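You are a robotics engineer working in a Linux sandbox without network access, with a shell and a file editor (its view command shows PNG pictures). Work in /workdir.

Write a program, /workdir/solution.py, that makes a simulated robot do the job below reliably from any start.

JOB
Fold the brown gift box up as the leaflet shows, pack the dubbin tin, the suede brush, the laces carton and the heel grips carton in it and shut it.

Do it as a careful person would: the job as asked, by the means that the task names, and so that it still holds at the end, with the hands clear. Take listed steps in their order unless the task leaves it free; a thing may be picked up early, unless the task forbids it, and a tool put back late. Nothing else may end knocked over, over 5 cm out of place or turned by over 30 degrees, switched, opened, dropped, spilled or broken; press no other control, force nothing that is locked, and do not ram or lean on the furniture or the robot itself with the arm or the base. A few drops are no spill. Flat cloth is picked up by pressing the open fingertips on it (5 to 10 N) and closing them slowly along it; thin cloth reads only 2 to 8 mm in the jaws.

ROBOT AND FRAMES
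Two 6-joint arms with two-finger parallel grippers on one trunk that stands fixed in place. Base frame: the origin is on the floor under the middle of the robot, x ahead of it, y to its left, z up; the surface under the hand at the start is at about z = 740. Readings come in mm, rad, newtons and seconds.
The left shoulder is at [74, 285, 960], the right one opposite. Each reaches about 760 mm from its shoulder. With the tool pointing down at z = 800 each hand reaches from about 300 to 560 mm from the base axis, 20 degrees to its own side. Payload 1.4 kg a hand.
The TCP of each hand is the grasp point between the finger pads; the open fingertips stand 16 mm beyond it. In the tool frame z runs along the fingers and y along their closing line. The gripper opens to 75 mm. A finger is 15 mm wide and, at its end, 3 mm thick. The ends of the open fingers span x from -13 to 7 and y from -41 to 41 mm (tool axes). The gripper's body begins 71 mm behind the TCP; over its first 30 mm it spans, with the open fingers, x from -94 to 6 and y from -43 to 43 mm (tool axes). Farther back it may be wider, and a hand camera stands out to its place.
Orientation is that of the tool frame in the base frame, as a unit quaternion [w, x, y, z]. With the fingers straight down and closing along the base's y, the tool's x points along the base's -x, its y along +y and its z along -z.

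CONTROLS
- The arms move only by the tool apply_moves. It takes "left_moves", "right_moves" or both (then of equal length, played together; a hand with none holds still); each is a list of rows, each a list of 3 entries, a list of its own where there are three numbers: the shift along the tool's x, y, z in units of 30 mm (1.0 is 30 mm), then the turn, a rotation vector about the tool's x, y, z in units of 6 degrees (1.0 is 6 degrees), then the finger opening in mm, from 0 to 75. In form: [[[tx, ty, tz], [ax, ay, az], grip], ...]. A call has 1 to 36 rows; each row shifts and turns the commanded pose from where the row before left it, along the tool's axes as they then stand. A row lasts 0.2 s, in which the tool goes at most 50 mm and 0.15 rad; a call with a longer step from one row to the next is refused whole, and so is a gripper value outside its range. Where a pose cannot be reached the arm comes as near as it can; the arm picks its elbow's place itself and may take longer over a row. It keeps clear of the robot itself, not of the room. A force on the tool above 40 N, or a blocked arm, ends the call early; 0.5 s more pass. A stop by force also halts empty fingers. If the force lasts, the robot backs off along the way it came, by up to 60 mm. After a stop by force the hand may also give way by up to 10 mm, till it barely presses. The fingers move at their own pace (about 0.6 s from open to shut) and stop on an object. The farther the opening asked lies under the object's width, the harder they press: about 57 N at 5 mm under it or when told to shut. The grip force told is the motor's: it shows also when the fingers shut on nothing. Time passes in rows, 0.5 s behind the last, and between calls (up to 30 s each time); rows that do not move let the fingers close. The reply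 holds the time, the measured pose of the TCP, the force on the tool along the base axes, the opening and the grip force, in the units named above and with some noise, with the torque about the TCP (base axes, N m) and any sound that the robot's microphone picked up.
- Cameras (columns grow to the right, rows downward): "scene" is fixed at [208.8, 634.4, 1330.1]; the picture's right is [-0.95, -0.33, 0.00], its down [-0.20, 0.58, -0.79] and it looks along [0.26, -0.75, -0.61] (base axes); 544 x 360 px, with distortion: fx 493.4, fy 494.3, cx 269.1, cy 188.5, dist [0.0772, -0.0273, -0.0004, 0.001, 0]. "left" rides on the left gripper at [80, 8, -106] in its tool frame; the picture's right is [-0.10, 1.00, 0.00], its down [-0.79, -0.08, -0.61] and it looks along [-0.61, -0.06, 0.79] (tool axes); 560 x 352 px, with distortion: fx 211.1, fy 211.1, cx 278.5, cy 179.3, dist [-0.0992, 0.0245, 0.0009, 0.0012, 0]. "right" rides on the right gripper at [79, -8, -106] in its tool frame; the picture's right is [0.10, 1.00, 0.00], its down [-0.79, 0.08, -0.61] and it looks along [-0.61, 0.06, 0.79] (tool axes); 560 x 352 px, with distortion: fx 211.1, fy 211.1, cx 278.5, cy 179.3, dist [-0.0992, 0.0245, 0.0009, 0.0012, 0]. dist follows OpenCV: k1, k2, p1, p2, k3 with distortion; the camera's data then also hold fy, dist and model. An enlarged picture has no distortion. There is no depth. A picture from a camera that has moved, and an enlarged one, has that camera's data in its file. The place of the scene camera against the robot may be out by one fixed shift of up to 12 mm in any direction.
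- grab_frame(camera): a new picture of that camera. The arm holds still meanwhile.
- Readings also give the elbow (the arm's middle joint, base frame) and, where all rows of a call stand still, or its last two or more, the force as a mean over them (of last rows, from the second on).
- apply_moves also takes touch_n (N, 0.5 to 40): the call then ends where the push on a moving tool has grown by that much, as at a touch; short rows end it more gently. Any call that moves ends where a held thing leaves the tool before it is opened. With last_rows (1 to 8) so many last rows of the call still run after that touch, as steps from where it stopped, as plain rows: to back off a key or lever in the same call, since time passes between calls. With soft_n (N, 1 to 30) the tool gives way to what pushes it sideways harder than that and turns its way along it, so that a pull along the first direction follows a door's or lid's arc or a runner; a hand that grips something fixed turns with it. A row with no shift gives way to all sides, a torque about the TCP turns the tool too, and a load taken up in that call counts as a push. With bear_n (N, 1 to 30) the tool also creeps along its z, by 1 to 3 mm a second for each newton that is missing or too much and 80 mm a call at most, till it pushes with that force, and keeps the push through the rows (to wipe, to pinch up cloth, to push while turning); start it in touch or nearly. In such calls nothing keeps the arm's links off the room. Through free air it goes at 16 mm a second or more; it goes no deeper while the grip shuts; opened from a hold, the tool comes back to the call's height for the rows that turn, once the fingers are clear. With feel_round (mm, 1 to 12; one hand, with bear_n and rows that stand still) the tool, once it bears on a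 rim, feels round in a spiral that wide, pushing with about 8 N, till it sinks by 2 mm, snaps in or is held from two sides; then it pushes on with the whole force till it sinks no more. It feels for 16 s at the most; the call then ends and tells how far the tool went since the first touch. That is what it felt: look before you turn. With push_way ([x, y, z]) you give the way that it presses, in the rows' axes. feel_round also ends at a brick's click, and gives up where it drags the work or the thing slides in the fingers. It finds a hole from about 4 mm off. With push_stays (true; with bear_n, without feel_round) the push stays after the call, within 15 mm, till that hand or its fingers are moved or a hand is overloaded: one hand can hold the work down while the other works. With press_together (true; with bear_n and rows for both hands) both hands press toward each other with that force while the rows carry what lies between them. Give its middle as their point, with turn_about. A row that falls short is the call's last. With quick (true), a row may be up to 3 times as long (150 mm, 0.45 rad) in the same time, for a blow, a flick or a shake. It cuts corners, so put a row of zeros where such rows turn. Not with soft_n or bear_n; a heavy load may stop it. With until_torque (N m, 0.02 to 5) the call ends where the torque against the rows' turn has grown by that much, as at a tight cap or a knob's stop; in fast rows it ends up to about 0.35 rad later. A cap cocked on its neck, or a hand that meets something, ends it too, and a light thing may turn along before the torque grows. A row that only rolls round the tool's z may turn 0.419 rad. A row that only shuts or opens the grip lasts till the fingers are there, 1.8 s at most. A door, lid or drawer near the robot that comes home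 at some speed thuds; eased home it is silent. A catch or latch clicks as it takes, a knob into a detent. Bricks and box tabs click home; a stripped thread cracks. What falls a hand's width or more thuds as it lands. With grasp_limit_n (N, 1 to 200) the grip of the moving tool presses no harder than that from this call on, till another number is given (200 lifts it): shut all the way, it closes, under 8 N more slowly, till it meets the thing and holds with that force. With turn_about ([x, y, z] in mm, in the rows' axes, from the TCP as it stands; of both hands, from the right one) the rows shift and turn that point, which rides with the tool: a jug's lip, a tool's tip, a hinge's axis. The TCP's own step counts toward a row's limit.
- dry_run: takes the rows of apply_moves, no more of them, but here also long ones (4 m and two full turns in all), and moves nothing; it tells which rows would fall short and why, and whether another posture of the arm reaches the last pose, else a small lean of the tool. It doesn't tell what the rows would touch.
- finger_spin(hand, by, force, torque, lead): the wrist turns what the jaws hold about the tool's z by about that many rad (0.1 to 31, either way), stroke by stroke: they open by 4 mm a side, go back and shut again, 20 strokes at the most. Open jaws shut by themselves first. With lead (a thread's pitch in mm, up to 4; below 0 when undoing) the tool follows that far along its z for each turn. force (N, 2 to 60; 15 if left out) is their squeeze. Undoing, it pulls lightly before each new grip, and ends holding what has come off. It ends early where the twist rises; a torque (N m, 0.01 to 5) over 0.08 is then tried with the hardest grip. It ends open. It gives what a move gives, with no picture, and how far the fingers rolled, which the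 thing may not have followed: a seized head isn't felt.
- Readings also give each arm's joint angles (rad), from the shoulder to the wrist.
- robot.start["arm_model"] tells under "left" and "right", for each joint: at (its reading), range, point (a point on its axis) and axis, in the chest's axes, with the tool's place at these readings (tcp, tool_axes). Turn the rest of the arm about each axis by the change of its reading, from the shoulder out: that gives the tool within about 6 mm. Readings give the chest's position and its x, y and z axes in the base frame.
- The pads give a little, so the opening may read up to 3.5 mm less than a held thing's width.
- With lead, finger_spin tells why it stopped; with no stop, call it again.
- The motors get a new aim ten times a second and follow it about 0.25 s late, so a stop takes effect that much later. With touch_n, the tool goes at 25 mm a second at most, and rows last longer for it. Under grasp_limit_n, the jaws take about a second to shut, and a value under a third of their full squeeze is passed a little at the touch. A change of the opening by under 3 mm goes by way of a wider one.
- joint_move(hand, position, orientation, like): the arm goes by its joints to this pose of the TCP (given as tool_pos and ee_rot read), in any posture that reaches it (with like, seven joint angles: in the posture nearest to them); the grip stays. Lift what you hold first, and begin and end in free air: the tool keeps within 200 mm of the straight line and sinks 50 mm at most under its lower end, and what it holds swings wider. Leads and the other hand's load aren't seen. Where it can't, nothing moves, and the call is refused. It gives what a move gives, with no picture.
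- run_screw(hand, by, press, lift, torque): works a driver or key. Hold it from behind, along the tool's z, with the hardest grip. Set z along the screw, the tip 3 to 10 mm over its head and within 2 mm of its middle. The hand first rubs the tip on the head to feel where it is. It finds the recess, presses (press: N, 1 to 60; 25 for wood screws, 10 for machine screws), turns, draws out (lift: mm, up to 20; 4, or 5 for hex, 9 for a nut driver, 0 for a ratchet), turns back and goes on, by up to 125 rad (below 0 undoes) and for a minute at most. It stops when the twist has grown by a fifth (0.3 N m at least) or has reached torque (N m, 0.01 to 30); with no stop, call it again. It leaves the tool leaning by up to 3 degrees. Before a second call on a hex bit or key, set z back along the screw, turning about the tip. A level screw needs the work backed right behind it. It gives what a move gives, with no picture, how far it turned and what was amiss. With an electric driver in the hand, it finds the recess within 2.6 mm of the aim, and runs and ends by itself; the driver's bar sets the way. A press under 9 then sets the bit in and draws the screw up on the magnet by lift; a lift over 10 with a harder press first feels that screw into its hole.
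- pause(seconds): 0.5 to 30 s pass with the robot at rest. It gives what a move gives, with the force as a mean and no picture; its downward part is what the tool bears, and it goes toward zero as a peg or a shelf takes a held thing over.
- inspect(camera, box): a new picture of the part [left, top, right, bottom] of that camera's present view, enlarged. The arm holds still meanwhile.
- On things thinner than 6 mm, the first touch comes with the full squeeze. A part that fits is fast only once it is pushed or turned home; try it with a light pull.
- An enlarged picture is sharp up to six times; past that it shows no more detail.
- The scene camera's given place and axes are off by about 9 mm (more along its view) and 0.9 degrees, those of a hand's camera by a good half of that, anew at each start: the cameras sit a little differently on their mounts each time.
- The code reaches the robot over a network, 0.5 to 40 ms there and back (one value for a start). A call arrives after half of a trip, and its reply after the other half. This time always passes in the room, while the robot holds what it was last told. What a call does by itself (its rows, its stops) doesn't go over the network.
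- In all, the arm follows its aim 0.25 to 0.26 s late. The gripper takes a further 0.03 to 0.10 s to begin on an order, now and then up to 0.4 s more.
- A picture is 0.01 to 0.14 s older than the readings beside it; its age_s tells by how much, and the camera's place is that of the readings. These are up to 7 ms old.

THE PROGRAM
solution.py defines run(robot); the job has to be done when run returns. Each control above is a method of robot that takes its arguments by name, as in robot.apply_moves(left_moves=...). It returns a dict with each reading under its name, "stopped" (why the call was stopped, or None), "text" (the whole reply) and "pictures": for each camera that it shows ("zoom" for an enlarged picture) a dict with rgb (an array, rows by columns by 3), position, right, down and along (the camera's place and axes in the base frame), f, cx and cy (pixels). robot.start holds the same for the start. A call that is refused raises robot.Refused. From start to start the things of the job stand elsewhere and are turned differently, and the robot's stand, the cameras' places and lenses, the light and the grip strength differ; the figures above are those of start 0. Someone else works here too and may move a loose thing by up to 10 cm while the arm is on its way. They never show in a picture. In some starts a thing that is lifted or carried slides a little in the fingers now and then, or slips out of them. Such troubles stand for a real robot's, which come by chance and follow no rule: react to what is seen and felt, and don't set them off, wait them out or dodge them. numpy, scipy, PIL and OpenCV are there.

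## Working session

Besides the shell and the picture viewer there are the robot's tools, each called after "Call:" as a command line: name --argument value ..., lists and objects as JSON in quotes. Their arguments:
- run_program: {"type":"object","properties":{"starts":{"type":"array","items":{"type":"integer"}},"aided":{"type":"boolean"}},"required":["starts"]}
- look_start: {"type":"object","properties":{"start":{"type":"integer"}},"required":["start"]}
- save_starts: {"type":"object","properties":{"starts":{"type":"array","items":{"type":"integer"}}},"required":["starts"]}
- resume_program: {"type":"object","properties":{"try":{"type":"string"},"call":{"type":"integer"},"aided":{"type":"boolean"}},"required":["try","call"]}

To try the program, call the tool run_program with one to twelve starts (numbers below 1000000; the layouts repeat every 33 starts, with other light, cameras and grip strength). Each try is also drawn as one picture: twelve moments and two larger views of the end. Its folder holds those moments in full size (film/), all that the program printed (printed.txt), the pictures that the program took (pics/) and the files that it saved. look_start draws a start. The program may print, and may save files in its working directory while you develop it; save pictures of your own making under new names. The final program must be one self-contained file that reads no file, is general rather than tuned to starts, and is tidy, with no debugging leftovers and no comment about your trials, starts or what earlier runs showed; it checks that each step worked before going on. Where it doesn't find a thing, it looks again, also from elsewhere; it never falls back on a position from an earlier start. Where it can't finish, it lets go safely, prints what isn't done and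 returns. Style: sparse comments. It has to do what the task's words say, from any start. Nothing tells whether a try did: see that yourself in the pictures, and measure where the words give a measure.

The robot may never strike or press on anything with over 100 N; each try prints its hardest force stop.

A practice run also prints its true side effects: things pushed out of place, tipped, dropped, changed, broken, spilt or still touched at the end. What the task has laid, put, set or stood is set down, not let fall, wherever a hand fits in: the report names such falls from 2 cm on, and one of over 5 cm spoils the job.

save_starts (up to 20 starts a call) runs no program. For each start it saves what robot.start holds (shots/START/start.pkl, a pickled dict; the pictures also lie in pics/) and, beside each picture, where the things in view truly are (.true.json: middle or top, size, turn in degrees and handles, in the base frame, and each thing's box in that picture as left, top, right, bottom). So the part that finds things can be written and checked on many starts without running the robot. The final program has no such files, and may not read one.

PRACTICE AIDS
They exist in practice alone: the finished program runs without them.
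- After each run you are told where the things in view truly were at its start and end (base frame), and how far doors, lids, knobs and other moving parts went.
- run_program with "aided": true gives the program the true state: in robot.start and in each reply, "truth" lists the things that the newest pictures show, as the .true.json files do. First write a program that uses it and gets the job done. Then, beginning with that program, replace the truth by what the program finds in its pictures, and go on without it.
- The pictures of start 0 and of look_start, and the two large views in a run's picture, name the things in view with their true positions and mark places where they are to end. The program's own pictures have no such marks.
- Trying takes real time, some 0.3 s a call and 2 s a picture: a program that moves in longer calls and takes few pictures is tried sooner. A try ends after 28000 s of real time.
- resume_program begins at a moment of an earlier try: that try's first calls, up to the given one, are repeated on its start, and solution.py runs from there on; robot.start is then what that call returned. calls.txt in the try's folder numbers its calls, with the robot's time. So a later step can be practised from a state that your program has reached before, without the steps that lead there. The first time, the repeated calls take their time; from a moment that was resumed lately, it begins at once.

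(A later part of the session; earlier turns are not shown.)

```bash
cd /workdir && cat src/model.py src/motion.py
```

```text
# ---------------------------------------------------------------- the box

# Box frame: origin under the middle of the base, x toward the lid, y to the left, z up.
TABLE, CARD = 740.0, 3.0


def mirrored(half):
    return half + [(u, -v) for u, v in half[::-1]]


# name: parent, a point of the crease, its axis, outline on the flat blank
PANELS = {
    "base": (None, (0, 0), (0, 0), mirrored([(67.5, 101.5), (-67.5, 101.5)])),
    "front": ("base", (-67.5, 0), (0, 1), mirrored([(-67.5, 101.5), (-110.5, 101.5)])),
    "rim": ("front", (-110.5, 0), (0, 1), mirrored([(-110.5, 97.8), (-117.4, 97.5)])),
    "inner": ("rim", (-117.4, 0), (0, 1), mirrored([(-117.4, 97.5), (-156.4, 94.5), (-156.4, 72.5), (-159.4, 70.5),
                                                    (-159.4, 39.5), (-156.4, 37.2)])),
    "back": ("base", (67.5, 0), (0, -1), mirrored([(110.5, 100.2), (67.5, 100.2)])),
    "lid": ("back", (110.5, 0), (0, -1), mirrored([(235.5, 97), (110.5, 97)])),
    "flap": ("lid", (235.5, 0), (0, -1), mirrored([(269.5, 80.1), (235.5, 90.8)])),
}
for _s in (1, -1):
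    for _name, _parent, _point, _axis, _outline in (
            ("side", "base", (0, 101.5), (_s, 0), [(64.2, 101.5), (64.2, 142.6), (-64.2, 142.6), (-64.2, 101.5)]),
            ("front ear", ("side", _s), (-64.2, 123), (0, 1),
             [(-64.2, 103.5), (-64.2, 141.1), (-99.5, 141.1), (-118.7, 130.7), (-118.7, 103.5)]),
            ("back ear", ("side", _s), (64.2, 123), (0, -1),
             [(64.2, 103.5), (113.7, 103.5), (113.7, 130.6), (94.2, 141.1), (64.2, 141.1)]),
            ("wing", "lid", (173, 97), (_s, 0),
             [(228, 97), (214, 130.8), (154, 130.8), (140, 124), (130, 117.3), (122.6, 110.5), (118, 103.7),
              (116.3, 97)])):
        PANELS[_name, _s] = (_parent, (_point[0], _point[1] * _s), _axis, [(u, v * _s) for u, v in _outline][::_s])
SLOTS = [[(-57.7, 37.2 * s), (-57.7, 73.5 * s), (-62.5, 73.5 * s), (-62.5, 37.2 * s)] for s in (1, -1)]


def panel_pose(name, angles):
    """Takes points of the flat blank to where the folds (degrees) put that panel, in the box frame."""
    parent, point, axis, _ = PANELS[name]
    if parent is None:
        return np.eye(4)
    return panel_pose(parent, angles) @ about((*point, CARD / 2), (*axis, 0), angles.get(name, 0.0))


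# ---------------------------------------------------------------- pictures

class View:
    def __init__(self, pic):
        self.rgb = pic["rgb"]
        u, _, vt = np.linalg.svd(np.array([pic["right"], pic["down"], pic["along"]], float).T)
        self.T = pose(u @ vt, pic["position"])
        self.f = vec(pic["f"], pic.get("fy", pic["f"]))
        self.c = vec(pic["cx"], pic["cy"])
        self.dist = np.array(pic.get("dist", np.zeros(5)), float)
        self.size = vec(self.rgb.shape[1], self.rgb.shape[0])
        self.mask = self._tones = None

    def tones(self):
        """Log brightness, two log colour ratios, and the mask."""
        if self._tones is None:
            r, g, b = np.log(self.rgb.astype(np.float32) + 6).transpose(2, 0, 1)
            mask = np.zeros_like(r) if self.mask is None else self.mask.astype(np.float32)
            self._tones = np.dstack([0.4 * r + 0.45 * g + 0.15 * b, r - g, g - b, mask])
        return self._tones

    def pixels(self, P, T=None):
        T = self.T if T is None else T
        d = (np.asarray(P, float) - T[:3, 3]) @ T[:3, :3]
        z = np.maximum(d[..., 2], 1e-3)
        x, y = d[..., 0] / z, d[..., 1] / z
        k1, k2, p1, p2, _ = self.dist
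        r2 = np.minimum(x * x + y * y, 4.0)
        k = 1 + k1 * r2 + k2 * r2 * r2
        return np.stack([x * k + 2 * p1 * x * y + p2 * (r2 + 2 * x * x),
                         y * k + p1 * (r2 + 2 * y * y) + 2 * p2 * x * y], -1) * self.f + self.c

    def rays(self, px):
        d = (np.asarray(px, float) - self.c) / self.f
        x, y = d[..., 0], d[..., 1]
        k1, k2, p1, p2, _ = self.dist
        for _ in range(12 if k1 else 0):
            r2 = x * x + y * y
            k = 1 + k1 * r2 + k2 * r2 * r2
            x, y = ((d[..., 0] - 2 * p1 * x * y - p2 * (r2 + 2 * x * x)) / k,
                    (d[..., 1] - p1 * (r2 + 2 * y * y) - 2 * p2 * x * y) / k)
        return np.stack([x, y, np.ones_like(x)], -1) @ self.T[:3, :3].T

    def on_level(self, px, z):
        d = self.rays(px)
        return self.T[:3, 3] + d * ((z - self.T[2, 3]) / d[..., 2])[..., None]

    def inside(self, px, margin=0):
        return ((px > margin) & (px < self.size - 1 - margin)).all(-1)


# ---------------------------------------------------------------- motion

STIFF = vec(80, 80, 80, 10, 10, 10)                 # N m / rad
STICK = np.radians([0.3, 1.15, 1.0, 1.5, 1.4, 1.7])  # lag of each joint behind its aim, from friction
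TIP = 16.0


class Trouble(Exception):
    pass


def jacobian(hand, q, point):
    s = SIDE[hand]
    axes = (-s * EZ, EY, EY, EY, s * EX, s * EZ)
    return np.array([np.cross(F[:3, :3] @ a, point - F[:3, 3]) for F, a in zip(arm_frames(hand, q), axes)]).T


def strain(hand, q, step):
    """How far the joints' aims have to lead for the step's force."""
    return jacobian(hand, q, move_pts(step.T, step.at)).T @ step.force / 1000 / STIFF if step.force.any() else 0 * q


class Step:
    """One row: the tool's true pose, the opening, and the force that the tool is to exert at a point of it."""

    def __init__(self, T, grip, force=(0, 0, 0), at=(0, 0, TIP)):
        self.T, self.grip, self.force, self.at = T, float(grip), np.array(force, float), np.array(at, float)

    def moved(self, T):
        return Step(T @ self.T, self.grip, T[:3, :3] @ self.force, self.at)

    def slack(self, lift=0.0):
        return Step(pose(p=lift * EZ) @ self.T, self.grip, at=self.at)

    def toward(self, other, t):
        return Step(blend(self.T, other.T, t), self.grip + t * (other.grip - self.grip),
                    self.force + t * (other.force - self.force), self.at + t * (other.at - self.at))


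class Arm:
    def __init__(self, hand, reading):
        self.hand = hand
        self.offset = np.zeros(6)  # true joint angles less the read ones
        self.mount = None
        self.update(reading)
        self.resync()
        self.travel = np.zeros(6)

    def resync(self):
        self.aim = self.read.copy()
        self.q_goal = self.q.copy()
        self.goal = Step(self.true(), min(self.width, 75))
        self.way, self.trim = np.zeros(6), np.zeros(6)

    def update(self, r):
        h = self.hand
        w, x, y, z = r[h + "_ee_rot"]
        self.q = np.array(r[h + "_joint angles"])[[0, 1, 3, 4, 5, 6]]
        self.read = pose(Rotation.from_quat([x, y, z, w]).as_matrix(), r[h + "_tool_pos"])
        self.q += joints_for(h, self.read)[0] - self.q if abs(joints_for(h, self.read)[0] - self.q).max() < 0.02 else 0
        self.width = r[h + "_gripper_width"]
        self.force = np.array(r[h + "_ft_force"])

    def true(self):
        return arm_frames(self.hand, self.q + self.offset)[-1]

    def set_offset(self, offset):
        self.offset = offset
        self.goal = Step(arm_frames(self.hand, self.q_goal + offset)[-1], self.goal.grip, self.goal.force, self.goal.at)

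    def room(self, T):
        """How far the joints stay from their limits at a true pose of the tool."""
        q, room = joints_for(self.hand, T)
        q = q - self.offset
        return min(room + 0.05, (q - LOW).min(), (HIGH - q).min())

    def aim_for(self, step):
        """The pose to command so that friction and the wanted force leave the tool at the step's pose."""
        q = joints_for(self.hand, step.T)[0] - self.offset
        self.way = np.clip(self.way + (q - self.q_goal) / math.radians(0.12), -1, 1)
        self.travel += abs(q - self.q_goal)
        self.trim *= np.exp(-abs(q - self.q_goal) / math.radians(8))
        self.q_goal, self.goal = q, step
        q = q + STICK * self.way + self.trim + strain(self.hand, q + self.offset, step)
        return arm_frames(self.hand, np.clip(q, LOW + 0.01, HIGH - 0.01))[-1]


class Rig:
    def __init__(self, robot):
        self.robot = robot
        self.arm = {h: Arm(h, robot.start) for h in HANDS}
        self.last = robot.start
        self.slips = 0

    def note(self, reading):
        self.last = reading
        for arm in self.arm.values():
            arm.update(reading)

    def play(self, left=None, right=None, **options):
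        paths = {h: p for h, p in (("left", left), ("right", right)) if p}
        count = max(len(p) for p in paths.values())
        for h, path in paths.items():
            if min(self.arm[h].room(s.T) for s in path) < -0.005:
                raise Trouble(f"the {h} hand cannot reach")
        rows, origin = {h: [] for h in paths}, []
        for k in range(count):
            steps = {h: p[min(k, len(p) - 1)] for h, p in paths.items()}
            aims = {h: self.arm[h].aim_for(s) for h, s in steps.items()}
            parts = max(math.ceil(max(d / 48, a / 8.3, 0.01)) for d, a in (gap(self.arm[h].aim, aims[h]) for h in paths))
            origin += [k] * parts
            for h in paths:
                arm = self.arm[h]
                first = arm.aim
                for i in range(parts):
                    T = blend(first, aims[h], (i + 1) / parts)
                    D = inv(arm.aim) @ T
                    rows[h].append([(D[:3, 3] / 30).tolist(), (np.degrees(logr(D[:3, :3])) / 6).tolist(), steps[h].grip])
                    arm.aim = T
        for k in range(0, len(origin), 36):
            self.note(self.robot.apply_moves(**{h + "_moves": r[k:k + 36] for h, r in rows.items()}, **options))
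            why = self.last["stopped"]
            if why:
                for h in paths:
                    self.arm[h].resync()
                if "left the tool" not in why:
                    raise Trouble(why)
                self.slips += 1
                done = origin[min(k + int(re.search(r"row (\d+)", self.last["text"]).group(1)), len(origin)) - 1]
                return self.play(**{h: p[min(done, len(p) - 1):] for h, p in paths.items()}, **options)
        return self.last

    def line(self, hand, *steps, speed=30.0, turn=6.0):
        """Rows from the arm's present goal through the steps."""
        out, a = [], self.arm[hand].goal
        for b in steps:
            d, ang = gap(a.T, b.T)
            n = math.ceil(max(d / speed, ang / turn, np.linalg.norm(b.force - a.force) / 4, 1))
            out += [a.toward(b, (i + 1) / n) for i in range(n)]
            a = b
        return out

    def go(self, hand, *steps, **pace):
        return self.play(**{hand: self.line(hand, *steps, **pace)})

    def grip(self, hand, width, limit):
        arm = self.arm[hand]
        arm.goal = Step(arm.goal.T, width, arm.goal.force, arm.goal.at)
        self.note(self.robot.apply_moves(**{hand + "_moves": [[[0, 0, 0], [0, 0, 0], float(width)]]}, grasp_limit_n=limit))
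        if self.last["stopped"]:
            arm.resync()

    def settle(self, hand, within=0.8, tries=3):
        """In free air: takes out what the joints have fallen short of the goal."""
        arm = self.arm[hand]
        for _ in range(tries):
            if np.linalg.norm(move_pts(arm.true(), arm.goal.at) - move_pts(arm.goal.T, arm.goal.at)) < within:
                return
            miss = arm.q_goal - arm.q
            far = abs(miss) > np.radians([0.05, 0.05, 0.05, 0.12, 0.12, 0.3])
            turned = far & (miss * arm.way < 0)
            arm.trim = np.where(turned, -(arm.trim + miss), np.where(far, arm.trim + miss, arm.trim))
            arm.way = np.where(far, np.sign(miss), arm.way)
            self.play(**{hand: [arm.goal]})
```

```bash
cd /workdir && cat src/moves.py
```

```text
# ---------------------------------------------------------------- the moves of the folds, in the box frame

FRONT = ["front", "rim", "inner"]


def crease_frame(name, angles=None):
    """x along the crease, y the way its panel lies when flat, z the way it rises."""
    parent, point, axis, _ = PANELS[name]
    a = vec(*axis, 0)
    return panel_pose(parent, angles or {}) @ pose(np.c_[a, np.cross(EZ, a), EZ], (*point, CARD / 2))


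def polar(r, deg, aside=0.0):
    """A place r along a panel folded by deg, and that far off its outer face."""
    a = math.radians(deg)
    return vec(r * math.cos(a) + aside * math.sin(a), r * math.sin(a) - aside * math.cos(a))


def tool_at(R, point, at):
    return pose(R, np.asarray(point, float) - R @ at)


def holds(points, force):
    """Ways to press the card down with the shut fingertips."""
    out = []
    for point, azimuth, tilt, roll in product(points, range(0, 360, 45), (15, 35), range(0, 360, 90)):
        R = rot(EZ, azimuth) @ rot(EY, -tilt) @ rot(EZ, roll) @ DOWN
        at = vec(1, 0, TIP) - (5, 2.5, 0) * np.sign(R[2].round(3))
        out.append(Step(tool_at(R, (*point, CARD), at), 0, force, at))
    return out


class Across:
    """A hand set to a crease, closing across it. Places and forces are (y, z) in the crease's frame."""

    def __init__(self, name, flip, lean, along):
        self.frame, self.flip, self.lean = crease_frame(name) @ pose(p=along * EX), flip, lean
        self.touching = {"front": FRONT, "rim": FRONT}.get(name, [name, *(n for n in FOLDS if PANELS[n][0] == name)])
        self.cost = 0.1 * abs(lean) + 0.02 * abs(along)

    def step(self, place, tilt, grip, finger, force=(0, 0)):
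        """finger is how far outward of the jaws' middle the fingertips' line meets the place."""
        at = vec(1 + np.clip(self.lean, -5, 5), self.flip * finger, TIP)
        R = rot(EX, tilt) @ rot(EZ, 90 - 90 * self.flip) @ DOWN @ rot(EY, -self.lean)
        return Step(tool_at(R, (0, *place), at), grip, (0, *force), at).moved(self.frame)


class Pry(Across):
    """Pinching a flat panel between its cut edge and a fingertip behind its crease, and tipping it up."""

    def __init__(self, name, length, *way):
        super().__init__(name, *way)
        self.length, self.wide, self.tilt = length, length + 24, 34 if name == "rim" else 21

    def astride(self, slant, z, press=0.0, grip=None):
        return self.step((self.wide / 2 - 17, z), slant, grip or self.wide, 0, (0, -press))

    def tipped(self, tilt, span, grip, press=22.0):
        return self.step((self.length - span, CARD / 2), tilt, grip, -span / 2, (0, -press))

    def sample(self):
        return [self.astride(-4, 30), self.astride(-8, 0, 11), self.tipped(self.tilt, self.wide - 10, self.wide)]


class Curl(Across):
    """Creasing a raised panel right over: one fingertip stands on the card, the jaws draw the other across."""

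    FOOT = 42

    def __init__(self, name, length, *way):
        super().__init__(name, *way)

    def stand(self, grip, tilt, press, up=0.0):
        return self.step((-self.FOOT, CARD / 2 + up), tilt, grip, -grip / 2, (0, -press))

    def close(self):
        return [self.stand(grip, tilt, 27) for grip, tilt in (
            (70, 2), (64, 3), (58, 5), (52, 7), (47, 10), (43, 13), (39, 16), (35, 18), (31, 19), (27, 19), (23, 19))]

    def sample(self):
        return [self.stand(75, 1, 0, 50), *self.close()[::5]]


class Flat(Across):
    """Raising a panel that lies on the table, with the pad of the outer finger."""

    def __init__(self, name, length, moment, *way):
        super().__init__(name, *way)
        self.length, self.moment = length, moment

    def pad(self, place, force=(0, 0)):
        return self.step(place, -12, 32, 16, force)

    def above(self, z):
        return self.pad((self.length + 7, z))

    def sweep(self):
        n, low, f = self.length, -CARD / 2, self.moment / self.length
        return [self.pad((n + 7, low), (0, -2)), self.pad((n - 2, low), (-1.6 * f, 0)),
                self.pad((0.85 * n, 0.4 * n), (-1.5 * f, 0)), self.pad((0.55 * n, 0.65 * n), (-f, 0))]

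    def further(self, k):
        n, f = self.length, self.moment / self.length
        return self.pad((max(0.4 - 0.15 * k, -0.15) * n, 0.68 * n), (-(0.9 + 0.1 * k) * f, 0))

    def back(self):
        return [self.pad((y * self.length, z * self.length)) for y, z in ((0.2, 0.8), (0.55, 0.9), (0.6, 1.6))]

    def sample(self):
        return [self.above(30), *self.sweep()[1::2], self.further(5)]


class Front(Flat):
    """Raising the front wall and creasing its top over, then rolling the inner wall down between the jaws."""

    def __init__(self, *way):
        super().__init__("front", 88.9, 330, *way)

    @staticmethod
    def on_inner(deg, r=28):
        """A place on the inner wall when that has turned by deg from upright."""
        return polar(6.9, 90 + np.clip(deg - 12, 0, 105)) + (0, 43) + polar(r, 90 + deg, CARD / 2)

    def sweep(self):
        n, low = self.length, -CARD / 2
        return [self.pad((n + 7, low), (0, -2)), self.pad((n - 2, low), (-8, 0)),
                *[self.pad(polar(r, deg), (-f, 0)) for r, deg, f in ((86, 12, 7.5), (82, 28, 6), (79, 45, 5), (77, 62, 4.3), (77, 78, 4.2))],
                *[self.pad(self.on_inner(deg), polar(f, way)) for deg, f, way in (
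                    (0, 6, 180), (20, 8.5, 195), (45, 9, 225), (70, 9.5, 255), (95, 10, 270), (115, 10, 272))]]

    def back(self):
        return [self.pad(p) for p in ((-28, 50), (-12, 66), (10, 76), (36, 80), (60, 90))]

    def lead(self, place, force=(0, 0), tilt=-20, grip=48):
        return self.step(place, tilt, grip, -grip / 2, force)

    def again(self):
        return [self.lead((42, 90)), self.lead((42, 55)), self.lead((16, 55), (-1, 0)), self.lead((-2, 53), (-4, -2)),
                self.lead((-14, 48), (-5.5, -4)), self.lead((-22, 42), (-6, -6), grip=42), self.lead((-27, 36), (-7, -8), grip=32)]

    def tuck(self):
        """The outer finger keeps the front wall up while the jaws draw the inner wall down to it."""
        return [self.lead(place, force, tilt, grip) for place, force, tilt, grip in (
            ((-26, 30), (-6, -9), -16, 28), ((-25, 24), (-5, -14), -10, 27), ((-25, 14), (-4, -22), -4, 27), ((-25, 5), (-3, -24), 0, 27))]

    def sample(self):
        return [self.above(30), *self.sweep()[1::3], *self.again()[::2], self.tuck()[-1]]


class Back:
    """Raising the back wall and the lid by a pinched wing."""

    def __init__(self, side, flip, first, last):
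        self.side, self.flip, self.first, self.last = side, flip, first, last
        self.touching, self.cost = [("wing", side)], 0.1 * (90 - last + first)

    def at(self, deg, grip, force=0.0, out=0.0):
        lean = self.first + (self.last - self.first) * deg / 100
        R = rot(EX, lean) @ rot(EZ, 90 * self.flip) @ DOWN
        radial = polar(1, deg + 7)
        point = vec(-98.5 * self.side, *polar(113, deg, -12))
        T = tool_at(R, point, vec(1, 0, TIP + out))
        return Step(T, grip, force * vec(0, *(0.3 * radial + polar(1, deg + 97)))).moved(crease_frame("back"))

    def above(self, z):
        return self.at(0, 30, 0, z)

    def sweep(self):
        return [self.at(deg, 0, 2.8) for deg in range(5, 101, 5)]

    def sample(self):
        return [self.above(45), *self.sweep()[::6], self.sweep()[-1], self.at(58, 30, 0, 45)]


class Handle(Across):
    """Pinching an upright side."""

    def __init__(self, side, *way):
        super().__init__(("side", side), *way)
        self.touching = [("side", side)]

    def at(self, z, grip):
        return self.step((0, z), 0, grip, 0)


class Ear:
    """Pinching an ear of an upright side and turning it round with the wrist, from one angle to another."""

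    def __init__(self, name, flip, lean, first, last):
        self.frame, self.flip, self.lean = crease_frame(name, {("side", name[1]): 87}), flip, lean
        self.radius = (54.5 if name[0] == "front ear" else 49.5) - 17 + 2 * flip
        self.first, self.last, self.touching = first, last, [name, ("side", name[1])]
        self.cost = 0.1 * abs(lean) + 0.04 * first + 0.15 * (140 - last)

    def at(self, deg, grip, up=0.0):
        out, along = (self.frame[:3, 1:3] @ polar(1, a) for a in (deg, max(deg, self.first)))
        R = rot(EZ, heading(along * self.flip) + 180) @ DOWN @ rot(EY, -self.lean)
        radius = self.radius - 0.12 * max(self.first - deg, 0)
        return Step(tool_at(R, self.frame[:3, 3] + radius * out + up * EZ, vec(1, 0, TIP)), grip)

    def above(self, z):
        return self.at(-4, 36 + 0.6 * self.first, z)

    def close(self):
        return [self.at(-4 + (self.first + 4) * t, 6 + (30 + 0.6 * self.first) * (1 - t)) for t in (0.2, 0.4, 0.6, 0.8, 1)]

    def sweep(self):
        return [self.at(deg, 0) for deg in np.arange(self.last, self.first, -7)[::-1]]

    def sample(self):
        return [self.above(40), *[self.at(deg, 3) for deg in np.linspace(self.first, self.last, 5)]]


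def box_path(start, end, step=10.0):
    """Places of the box on its way, turning about the blank's middle, at most step degrees or 3 steps in mm apart."""
    turn = (end[2] - start[2] + 200) % 360 - 200
    a, b = (vec(*p[:2]) + polar(55, p[2]) for p in (start, end))
    n = math.ceil(max(abs(turn), np.linalg.norm(b - a) / 3, 1) / step)
    return [vec(*(a + t * (b - a) - polar(55, start[2] + t * turn)), wrap(start[2] + t * turn)) for t in np.linspace(0, 1, n + 1)]


def across(kind, alongs, *args):
    return [kind(*args, flip, lean, along) for flip in (1, -1) for lean in (0, 10, 20, 30, -10) for along in alongs]


def pry_moves(name, move=Pry):
    kind, s = name if isinstance(name, tuple) else (name, 0)
    if kind == "front":
        return across(Pry, (0, -18, 18), "rim", 45.9)
    return across(move, *{"side": ((0, -35, 35), name, 41.1), "wing": ((11 * s, -5 * s, 27 * s), name, 33.8),
                         "flap": ((0, -45, 45), name, 34)}[kind])


def fold_moves(name):
    """The ways to make a fold, and the ways for the other hand to hold the card meanwhile."""
    kind, s = name if isinstance(name, tuple) else (name, 0)
    if kind == "side":
        return across(Flat, (0, -35, 35), name, 41.1, 210), holds(product((-35, 0, 35), [-50 * s]), (0, 8 * s, -22))
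    if kind == "wing":
        return (across(Flat, (11 * s, -5 * s, 27 * s), name, 33.8, 185),
                holds(product((130, 170, 210), (-70 * s, -25 * s)), (0, 8 * s, -22)))
    if kind == "flap":
        return across(Flat, (0, -45, 45), name, 34, 300), holds(product((130, 160), (-50, 0, 50)), (11, 0, -26))
    if kind == "back":
        return ([Back(side, -1, *leans) for side in (1, -1) for leans in ((-35, 45), (-25, 38), (-10, 38))],
                holds(product((-35, -5), (-70, 0, 70)), (1, 0, -16)))
    if kind == "front":
        return across(Front, (0, -18, 18)), holds(product((15, 45), (-50, 0, 50)), (-4, 0, -24))
    ways = [Ear(name, *way) for way in product((1, -1), (-15, 0, 15, 30), (0, 25, 45), (140, 120))]
    far = (-130, -90) if kind == "back ear" else (110, 200)
    return ways, holds([*product((-35, 35), (-50 * s, 0)), *product(far, (-60, 0, 60))], (0, 0, -12))


def choose_one(arms, box, ways, room):
    """The best of the ways for one hand with the box at that pose: (merit, hand, way), or None."""
    tried = [(Trial(arms[hand], [s.moved(box) for s in way.sample()], room, way.touching).merit, hand, way)
             for hand in HANDS for way in ways]
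    return max(((m - way.cost, hand, way) for m, hand, way in tried if m > 0), key=lambda t: t[0], default=None)


def choose(arms, box, ways, held, room):
    """The best pair of a way and a hold with the box at that pose: (merit, hand, way, hold), or None."""
    best = None
    for hand in HANDS:
        tried = [(Trial(arms[hand], [s.moved(box) for s in way.keys], room, way.touching), way) for way in ways]
        tried = sorted((t for t in tried if t[0].merit > 0), key=lambda t: t[1].cost - t[0].merit)[:6]
        holders = [(Trial(arms[OTHER[hand]], [s.moved(box)], room, []), s) for s in held if tried]
        for trial, way in tried:
            for other, hold in holders:
                if other.merit > 0 and (best is None or min(trial.merit, other.merit) - way.cost > best[0]):
                    room_between = trial.beside(other)
                    value = min(trial.merit, other.merit, room_between / 2) - way.cost
                    if room_between > 0 and (best is None or value > best[0]):
                        best = value, hand, way, hold
    return best
```

```bash
cd /workdir && cat src/job.py src/plan.py
```

```text
# ---------------------------------------------------------------- the job

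class Job:
    def __init__(self, robot):
        self.robot, self.rig = robot, Rig(robot)
        self.world = None
        self.blocks = []

    def room(self, box=None):
        return Room(self.world.box if box is None else box, self.world.angles, self.blocks)

    def route(self, hand, goal):
        arm, room = self.rig.arm[hand], self.room()
        other = hull_at(OTHER[hand], self.rig.arm[OTHER[hand]].goal)

        def clearance(step):
            P = hull_at(hand, step)
            return min(room.clearance(P), apart(P, other) - 20)

        first = Step(arm.goal.T, goal.grip)
        need = min(25, room.clearance(hull_at(hand, first)), room.clearance(hull_at(hand, goal))) - 1
        best = min(need, 4), None
        for up, down in ((0, 0), (40, 0), (0, 40), (40, 40), (90, 40), (40, 90), (90, 90), (160, 160), (230, 230)):
            a, b = Step(raised(hand, first.T, up), goal.grip), Step(raised(hand, goal.T, down), goal.grip)
            path = by_joints(hand, first, a)[:99 * up] + by_joints(hand, a, b)[:-1] + [b][:down] + by_joints(hand, b, goal)
            if min(arm.room(s.T) for s in path) < 0:
                continue
            clear = min(map(clearance, path))
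            if clear >= best[0]:
                best = clear, path
            if clear >= need:
                break
        return best[1]

    def travel(self, hand, goal):
        path = self.route(hand, goal)
        if path is None:
            aside = self.route(OTHER[hand], rest_step(OTHER[hand]))
            if aside:
                self.rig.play(**{OTHER[hand]: aside})
                path = self.route(hand, goal)
        if path is None:
            raise Trouble(f"no free way for the {hand} hand")
        self.rig.play(**{hand: path})

    def rest(self, hand):
        if gap(self.rig.arm[hand].goal.T, rest_step(hand).T)[0] > 30:
            self.travel(hand, rest_step(hand))

    def do(self, hand, *steps, speed=8.0, turn=6.0, **options):
        """Plays steps that are given in the box frame."""
        return self.rig.play(**{hand: self.rig.line(hand, *(s.moved(self.world.box) for s in steps), speed=speed, turn=turn)}, **options)

    def look(self, hand):
        if not self.world.look(hand):
            raise Trouble("the box is not where it was")

    def shift_box(self, place):
        """Takes the box by an upright side and slides it to that place, with new holds as needed."""
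        W, rig = self.world, self.rig
        for _ in range(7):
            path = box_path(W.place, place)
            if np.linalg.norm(W.place[:2] - place[:2]) < 12 and abs(wrap(W.place[2] - place[2])) < 4:
                return
            boxes = [W.box_at(p) for p in path]
            rooms = [self.room(b) for b in boxes]
            best = 0, None
            for s, hand in product((1, -1), HANDS):
                for way in across(Handle, (0, -30, 30), s) if W.angles["side", s] > 60 else ():
                    merits = [Trial(rig.arm[hand], [way.at(z, 40).moved(W.box) for z in (20, 70)], rooms[0], way.touching).merit]
                    while merits[-1] > 0 and len(merits) <= len(boxes):
                        k = len(merits) - 1
                        merits.append(Trial(rig.arm[hand], [way.at(z, 40).moved(boxes[k]) for z in (20, 70)], rooms[k], way.touching).merit)
                    good = [m for m in merits if m > 0]
                    if len(good) > 2 and 6 * len(good) + min(good) - way.cost > best[0]:
                        best = 6 * len(good) + min(good) - way.cost, (hand, way, path[len(good) - 2])
            if best[1] is None:
                break
            hand, way, end = best[1]
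            print("shift", hand, way.frame[:3, 3], way.flip, way.lean, end)
            self.rest(OTHER[hand])
            self.travel(hand, way.at(70, 40).moved(W.box))
            self.look(hand)
            self.do(hand, way.at(20, 40), speed=15)
            rig.settle(hand, 3)
            rig.grip(hand, 0, 25)
            rig.play(**{hand: [way.at(20, 0).moved(W.box_at(p)) for p in box_path(W.place, end, 3)]})
            rig.settle(hand, 3)
            W.moved_to(inv(way.at(20, 0).T), rig.arm[hand].true())
            rig.grip(hand, 40, 200)
            self.do(hand, way.at(70, 40), speed=15)
            self.look(hand)
        raise Trouble("the box does not get to its place")

    def take_places(self, name):
        W, rig = self.world, self.rig
        ways, held = fold_moves(name)
        for way in ways:
            way.keys = way.sample()
        best = choose(rig.arm, W.box, ways, held, self.room())
        if best is None:
            raise Trouble(f"no way to reach the {name}")
        merit, hand, way, hold = best
        other = OTHER[hand]
        print("way", name, hand, round(merit, 1), {k: v for k, v in way.__dict__.items() if k in ("flip", "lean", "first", "last")}, move_pts(hold.T, hold.at), hold.T[:3, 2])
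        self.travel(hand, way.above(45).moved(W.box))
        self.look(hand)
        self.travel(other, hold.slack(45).moved(W.box))
        self.do(other, hold.slack(2), hold, speed=12)
        return hand, way, hold

    def let_go(self, hand, hold):
        self.do(OTHER[hand], hold.slack(), hold.slack(60), speed=15)

    def pry(self, name):
        """Leaves a gap under the panel's edge."""
        W, rig = self.world, self.rig
        best = choose_one(rig.arm, W.box, pry_moves(name), self.room())
        if best is None:
            raise Trouble(f"no way to reach the {name}")
        _, hand, way = best
        print("pry", name, best[:2], way.flip, way.lean, way.frame[:3, 3])
        arm, slant = rig.arm[hand], -2.5
        self.rest(OTHER[hand])
        self.travel(hand, way.astride(slant, 50).moved(W.box))
        self.look(hand)
        for _ in range(6):
            self.do(hand, way.astride(slant, 18), speed=12)
            self.look(hand)
            self.do(hand, way.astride(slant, 9), speed=5)
            rig.settle(hand)
            self.do(hand, way.astride(slant, 0), way.astride(slant, 0, 11), speed=3)
            before = arm.true()[:3, 3]
            self.do(hand, *[way.astride(slant, 0, 11, way.length + 3)] * 5, grasp_limit_n=10)
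            span, outward = arm.width, (arm.true()[:3, 3] - before) @ (W.box @ way.frame)[:3, 1]
            print("   slant", slant, "span", round(span - way.length, 1), "outward", round(outward, 1), rig.last[hand + "_grip_force"])
            held = False
            if span > way.length + 5:
                self.do(hand, way.astride(slant, 0, 22, span - 5), *[way.tipped(t, span, span - 5 - max(t, 0) / 5) for t in (-1, 2, *range(5, way.tilt, 4), way.tilt, way.tilt)],
                        grasp_limit_n=16)
                self.mark(hand, "tipped")
                held = rig.last[hand + "_grip_force"] > 3
                self.do(hand, way.tipped(6, span, span - 6, 12), *[way.tipped(6, span, way.wide, 2)] * 2)
            else:
                self.do(hand, *[way.astride(slant, 0, 2)] * 2)
            self.do(hand, way.astride(0, 22), speed=10)
            W.loosen(4, 2)
            if held:
                W.expect("rim" if name == "front" else name, 9, 3)
                return
            slant += 2 if span <= way.length + 5 and outward > 0 else -1.7
        raise Trouble(f"the {name} does not come up")

    def tip(self, hand, way):
        """Where the working fingertip is, in the crease's frame."""
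        arm = self.rig.arm[hand]
        return move_pts(inv(self.world.box @ way.frame) @ arm.true(), arm.goal.at)[1:]

    def fold_flat(self, name):
        self.pry(name)
        hand, way, hold = self.take_places(name)
        self.do(hand, way.above(15), speed=15)
        self.look(hand)
        self.do(hand, way.above(6), speed=5)
        self.rig.settle(hand)
        self.do(hand, *way.sweep(), speed=5)
        for k in range(10):
            self.do(hand, way.further(k))
            print("   tip", self.tip(hand, way))
            if self.tip(hand, way)[0] < -3:
                break
        self.mark(hand, "up")
        self.robot.pause(seconds=3)
        self.do(hand, *way.back(), speed=10)
        self.let_go(hand, hold)
        self.world.expect(name, 55, 8)
        self.look(hand)

    def curl(self, name, wait):
        W, rig = self.world, self.rig
        best = choose_one(rig.arm, W.box, pry_moves(name, Curl), self.room())
        if best is None:
            raise Trouble(f"no way to reach the {name}")
        _, hand, way = best
        print("curl", name, best[:2], way.flip, way.lean, way.frame[:3, 3])
        self.rest(OTHER[hand])
        self.travel(hand, way.stand(75, 1, 0, 50).moved(W.box))
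        self.look(hand)
        self.do(hand, way.stand(75, 1, 0, 38), speed=8)
        rig.settle(hand, 1.5)
        self.do(hand, way.stand(75, 1, 0, 0), way.stand(75, 1, 27), grasp_limit_n=200)
        self.mark(hand, "stand")
        steps = way.close()
        for part in (steps[:5], steps[5:9], steps[9:]):
            self.do(hand, *part, part[-1])
            self.mark(hand, "curl")
        self.robot.pause(seconds=wait)
        self.mark(hand, "held")
        self.do(hand, *[way.stand(g, t, 20) for g, t in ((30, 18), (38, 15), (46, 10), (54, 5), (60, 2))], way.stand(60, 2, 0), way.stand(60, 2, 0, 60), speed=12)
        W.loosen(3, 1.5)
        W.expect(name, 86, 5)
        self.look(hand)
        self.mark(hand, "done")

    def fold_ear(self, name):
        hand, way, hold = self.take_places(name)
        self.do(hand, way.above(25), speed=15)
        self.look(hand)
        self.do(hand, way.above(0), speed=8)
        self.rig.settle(hand, 2)
        self.do(hand, *way.close(), grasp_limit_n=200)
        self.do(hand, *way.sweep(), way.sweep()[-1], turn=8, grasp_limit_n=25)
        self.mark(hand, "end")
        self.robot.pause(seconds=10)
        self.do(hand, *[way.at(deg, 0) for deg in np.linspace(way.last, 82, 7)], *[way.at(80, 28)] * 3, way.at(80, 28, 45), turn=8)
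        self.let_go(hand, hold)
        self.world.expect(name, 85, 8)
        self.look(hand)

    def fold_front(self):
        hand, way, hold = self.take_places("front")
        self.do(hand, way.above(15), speed=15)
        self.look(hand)
        self.do(hand, way.above(6), speed=5)
        self.rig.settle(hand)
        steps = way.sweep()
        for part in (steps[:4], steps[4:8], steps[8:10], steps[10:]):
            self.do(hand, *part, speed=6)
            self.mark(hand, "sweep")
        self.robot.pause(seconds=10)
        self.do(hand, *way.back(), speed=12)
        self.mark(hand, "back")
        self.taken = hand, way.flip, way.lean, way.frame[1, 3], hold.__dict__

    def roll_front(self):
        hand, flip, lean, along, h = self.taken
        way, hold = Front(flip, lean, along), Step(**h)
        self.do(hand, *way.again(), speed=7)
        steps = way.tuck()
        self.do(hand, *steps, steps[-1], speed=4)
        self.mark(hand, "tuck")
        self.do(hand, way.step((-12, 6), 0, 27, 0, (-3, 0)), *[way.step((-3.5, 7), 0, 0, 0, (0, 0))] * 8, grasp_limit_n=25)
        self.mark(hand, "squeeze 25")
        self.do(hand, *[way.step((-3.5, 7), 0, 0, 0)] * 5, grasp_limit_n=200)
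        self.mark(hand, "squeeze 50")
        self.do(hand, *[way.step((-3.5, 7), 0, 0, 0)] * 5, grasp_limit_n=12)
        self.mark(hand, "relax")
        self.do(hand, *[way.step((-3.5, 5), 0, 0, 0, (0, -24))] * 3)
        self.mark(hand, "down")
        self.do(hand, *[way.step((-3.5, 5), 0, 0, 0, (0, -24))] * 3, grasp_limit_n=8)
        self.mark(hand, "down")
        self.do(hand, *[way.step((-3.5, 7), 0, 0, 0)] * 5, grasp_limit_n=4)
        self.mark(hand, "relax")
        self.do(hand, *[way.step((-3.5, 7), 0, 12, 0)] * 5, grasp_limit_n=200)
        self.mark(hand, "12")
        self.do(hand, *[way.step((-3.5, 18), 0, 30, 0)] * 3, way.step((-3.5, 70), 0, 30, 0))
        self.let_go(hand, hold)
        for name in ("front", "rim", "inner"):
            self.world.expect(name, 90, 3)
        self.look(hand)
        self.mark(hand, "done")

    def fold_back(self):
        hand, way, hold = self.take_places("back")
        self.do(hand, way.above(30), speed=15)
        self.rig.settle(hand, 2)
        self.do(hand, way.above(0))
        self.rig.settle(hand, 2)
        self.rig.grip(hand, 0, 20)
        steps = way.sweep()
        for part in (steps[:6], steps[6:13], steps[13:]):
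            self.do(hand, *part, speed=12)
            self.mark(hand, "sweep")
        self.robot.pause(seconds=10)
        self.do(hand, *[way.at(deg, 0) for deg in range(90, 56, -8)], speed=18)
        self.rig.grip(hand, 30, 200)
        self.do(hand, way.at(58, 30, 0, 45), speed=15)
        self.let_go(hand, hold)
        self.world.expect("back", 52, 5)
        self.world.expect("lid", 3, 5)
        self.look(hand)
        self.mark(hand, "done")


# ---------------------------------------------------------------- room to move

# Balls (x, y, z, radius) on a finger, on the tool, on the wrist and on the forearm.
FINGER = np.array([(x, thick / 2, z, thick / 2) for z, thick, slant, count in (
    (14.5, 3, -4, 2), (5, 5, -13, 2), (-5, 7, -21, 3), (-16, 10, -28, 3), (-27, 14, -35, 3), (-39, 19, -45, 4), (-54, 24, -60, 4))
                   for x in np.linspace(slant + thick / 2, 6 - thick / 2, count)])
ON_TOOL = np.array([(x, y, -82, 13) for x in (-84, -57, -30, -4) for y in (-38, 0, 38)]
                   + [(-44, 0, z, 32) for z in (-115, -140, -166)]
                   + [(10, 0, -120, 10), (35, 0, -120, 10), (60, 0, -120, 10), (88, 0, -116, 22)], float)
ON_WRIST = np.array([(45, 0, -74, 33), (75, 0, -74, 33), (0, 0, -37, 36), (0, 0, 0, 44)], float)
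ON_FOREARM = np.array([(245 * t, 0, 60 * t, 38) for t in (0, 0.2, 0.4, 0.6, 0.8)], float)
RADII = np.r_[FINGER[:, 3], FINGER[:, 3], ON_TOOL[:, 3], ON_WRIST[:, 3], ON_FOREARM[:, 3]]
ON_FINGER = np.arange(len(RADII)) < 2 * len(FINGER)
ON_CAMERA = np.r_[np.zeros(2 * len(FINGER)), ON_TOOL[:, 0] > 0, np.zeros(len(ON_WRIST) + len(ON_FOREARM))] > 0
BOUNDS = np.array([(*o.min(0), 0, *o.max(0), CARD) for o in OUTLINES]).reshape(-1, 2, 3)


def hull(hand, q, grip):
    frames = arm_frames(hand, q)
    finger = FINGER[:, :3] + (0, grip / 2, 0)
    return np.r_[move_pts(frames[-1], np.r_[finger, finger * (1, -1, 1), ON_TOOL[:, :3]]),
                 move_pts(frames[3], ON_WRIST[:, :3]), move_pts(frames[2], ON_FOREARM[:, :3])]


def hull_at(hand, step):
    return hull(hand, joints_for(hand, step.T)[0], step.grip)


def apart(A, B):
    """The least gap between any of the hulls A and the hull B."""
    return (cdist(np.reshape(A, (-1, 3)), B).reshape(-1, len(RADII), len(RADII)) - RADII[:, None] - RADII).min()


def from_trunk(P):
    return np.where(P[:, 2] < 1000, P[:, 0] - RADII - np.where(ON_CAMERA, 135, 172), 99).min()


class Room:
    """What stands in the way of an arm: card, blocks (pose, corners), the table and the trunk."""

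    def __init__(self, box, angles, blocks):
        card = list(zip(box @ all_panel_poses(angles), BOUNDS))
        self.frames = np.array([inv(T) for T, _ in card + blocks])
        self.bounds = np.array([b for _, b in card + blocks], float)
        self.lying = [k for k, (T, b) in enumerate(card) if move_pts(T, b)[:, 2].max() < TABLE + 6]

    def clearance(self, P, touching=None):
        """With touching, a list of panels, the fingers may touch these and whatever lies on the table."""
        local = P @ self.frames[:, :3, :3].transpose(0, 2, 1) + self.frames[:, None, :3, 3]
        out = np.maximum(self.bounds[:, None, 0] - local, local - self.bounds[:, None, 1])
        d = np.linalg.norm(np.maximum(out, 0), axis=2) + np.minimum(out.max(2), 0) - RADII
        level = P[:, 2] - TABLE - RADII
        if touching is not None:
            d[np.ix_(self.lying + [NAMES.index(n) for n in touching], ON_FINGER)], level[ON_FINGER] = 99, 99
        return min(d.min(), level.min(), from_trunk(P))


class Trial:
    """Steps tried out on the model: merit is above 0 if the arm can do them, and grows with the room to spare."""

    def __init__(self, arm, steps, room, touching):
        hand, joints = arm.hand, []
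        self.merit = 10.0
        for step in steps:
            self.merit = min(self.merit, math.degrees(arm.room(step.T)) - 2)
            if self.merit <= 0:
                return
        for step in steps:
            q = joints_for(hand, step.T)[0]
            aim = q + strain(hand, q, step)
            joints.append((q, aim, step.grip))
            self.merit = min(self.merit, math.degrees(np.minimum(aim - arm.offset - LOW, HIGH - aim + arm.offset).min()) - 1)
            if self.merit <= 0:
                return
        self.true = np.array([hull(hand, q, grip) for q, _, grip in joints])
        self.aimed = np.array([hull(hand, aim, grip) for _, aim, grip in joints])
        self.merit = min(self.merit, *(room.clearance(P, touching) - 3 for P in self.true), *map(from_trunk, self.aimed))

    def beside(self, other):
        """The same for these steps while the other arm stands at its first."""
        return min(apart(self.true, other.true[0]) - 12, apart(self.aimed, other.aimed[0]) - 24,
                   apart(self.aimed, other.true[0]) - 4)


def raised(hand, T, lift):
    """That much higher, and drawn in toward the shoulder if it has to be."""
    inward = unit((vec(60, 300 * SIDE[hand], 0) - T[:3, 3]) * (1, 1, 0))
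    for back in range(0, 80, 10):
        out = pose(p=lift * EZ + back * inward) @ T
        if joints_for(hand, out)[1] > 0.03:
            break
    return out


def by_joints(hand, a, b, degrees=5.0):
    qa, qb = joints_for(hand, a.T)[0], joints_for(hand, b.T)[0]
    n = math.ceil(max(np.degrees(abs(qb - qa) / (0.8, 1, 1, 1.4, 1.4, 1.6)).max() / degrees, 1))
    return [Step(arm_frames(hand, qa + (qb - qa) * (i + 1) / n)[-1], b.grip, at=b.at) for i in range(n - 1)] + [b]


def rest_step(hand):
    return Step(pose(DOWN, (270, 290 * SIDE[hand], 900)), 75)
```

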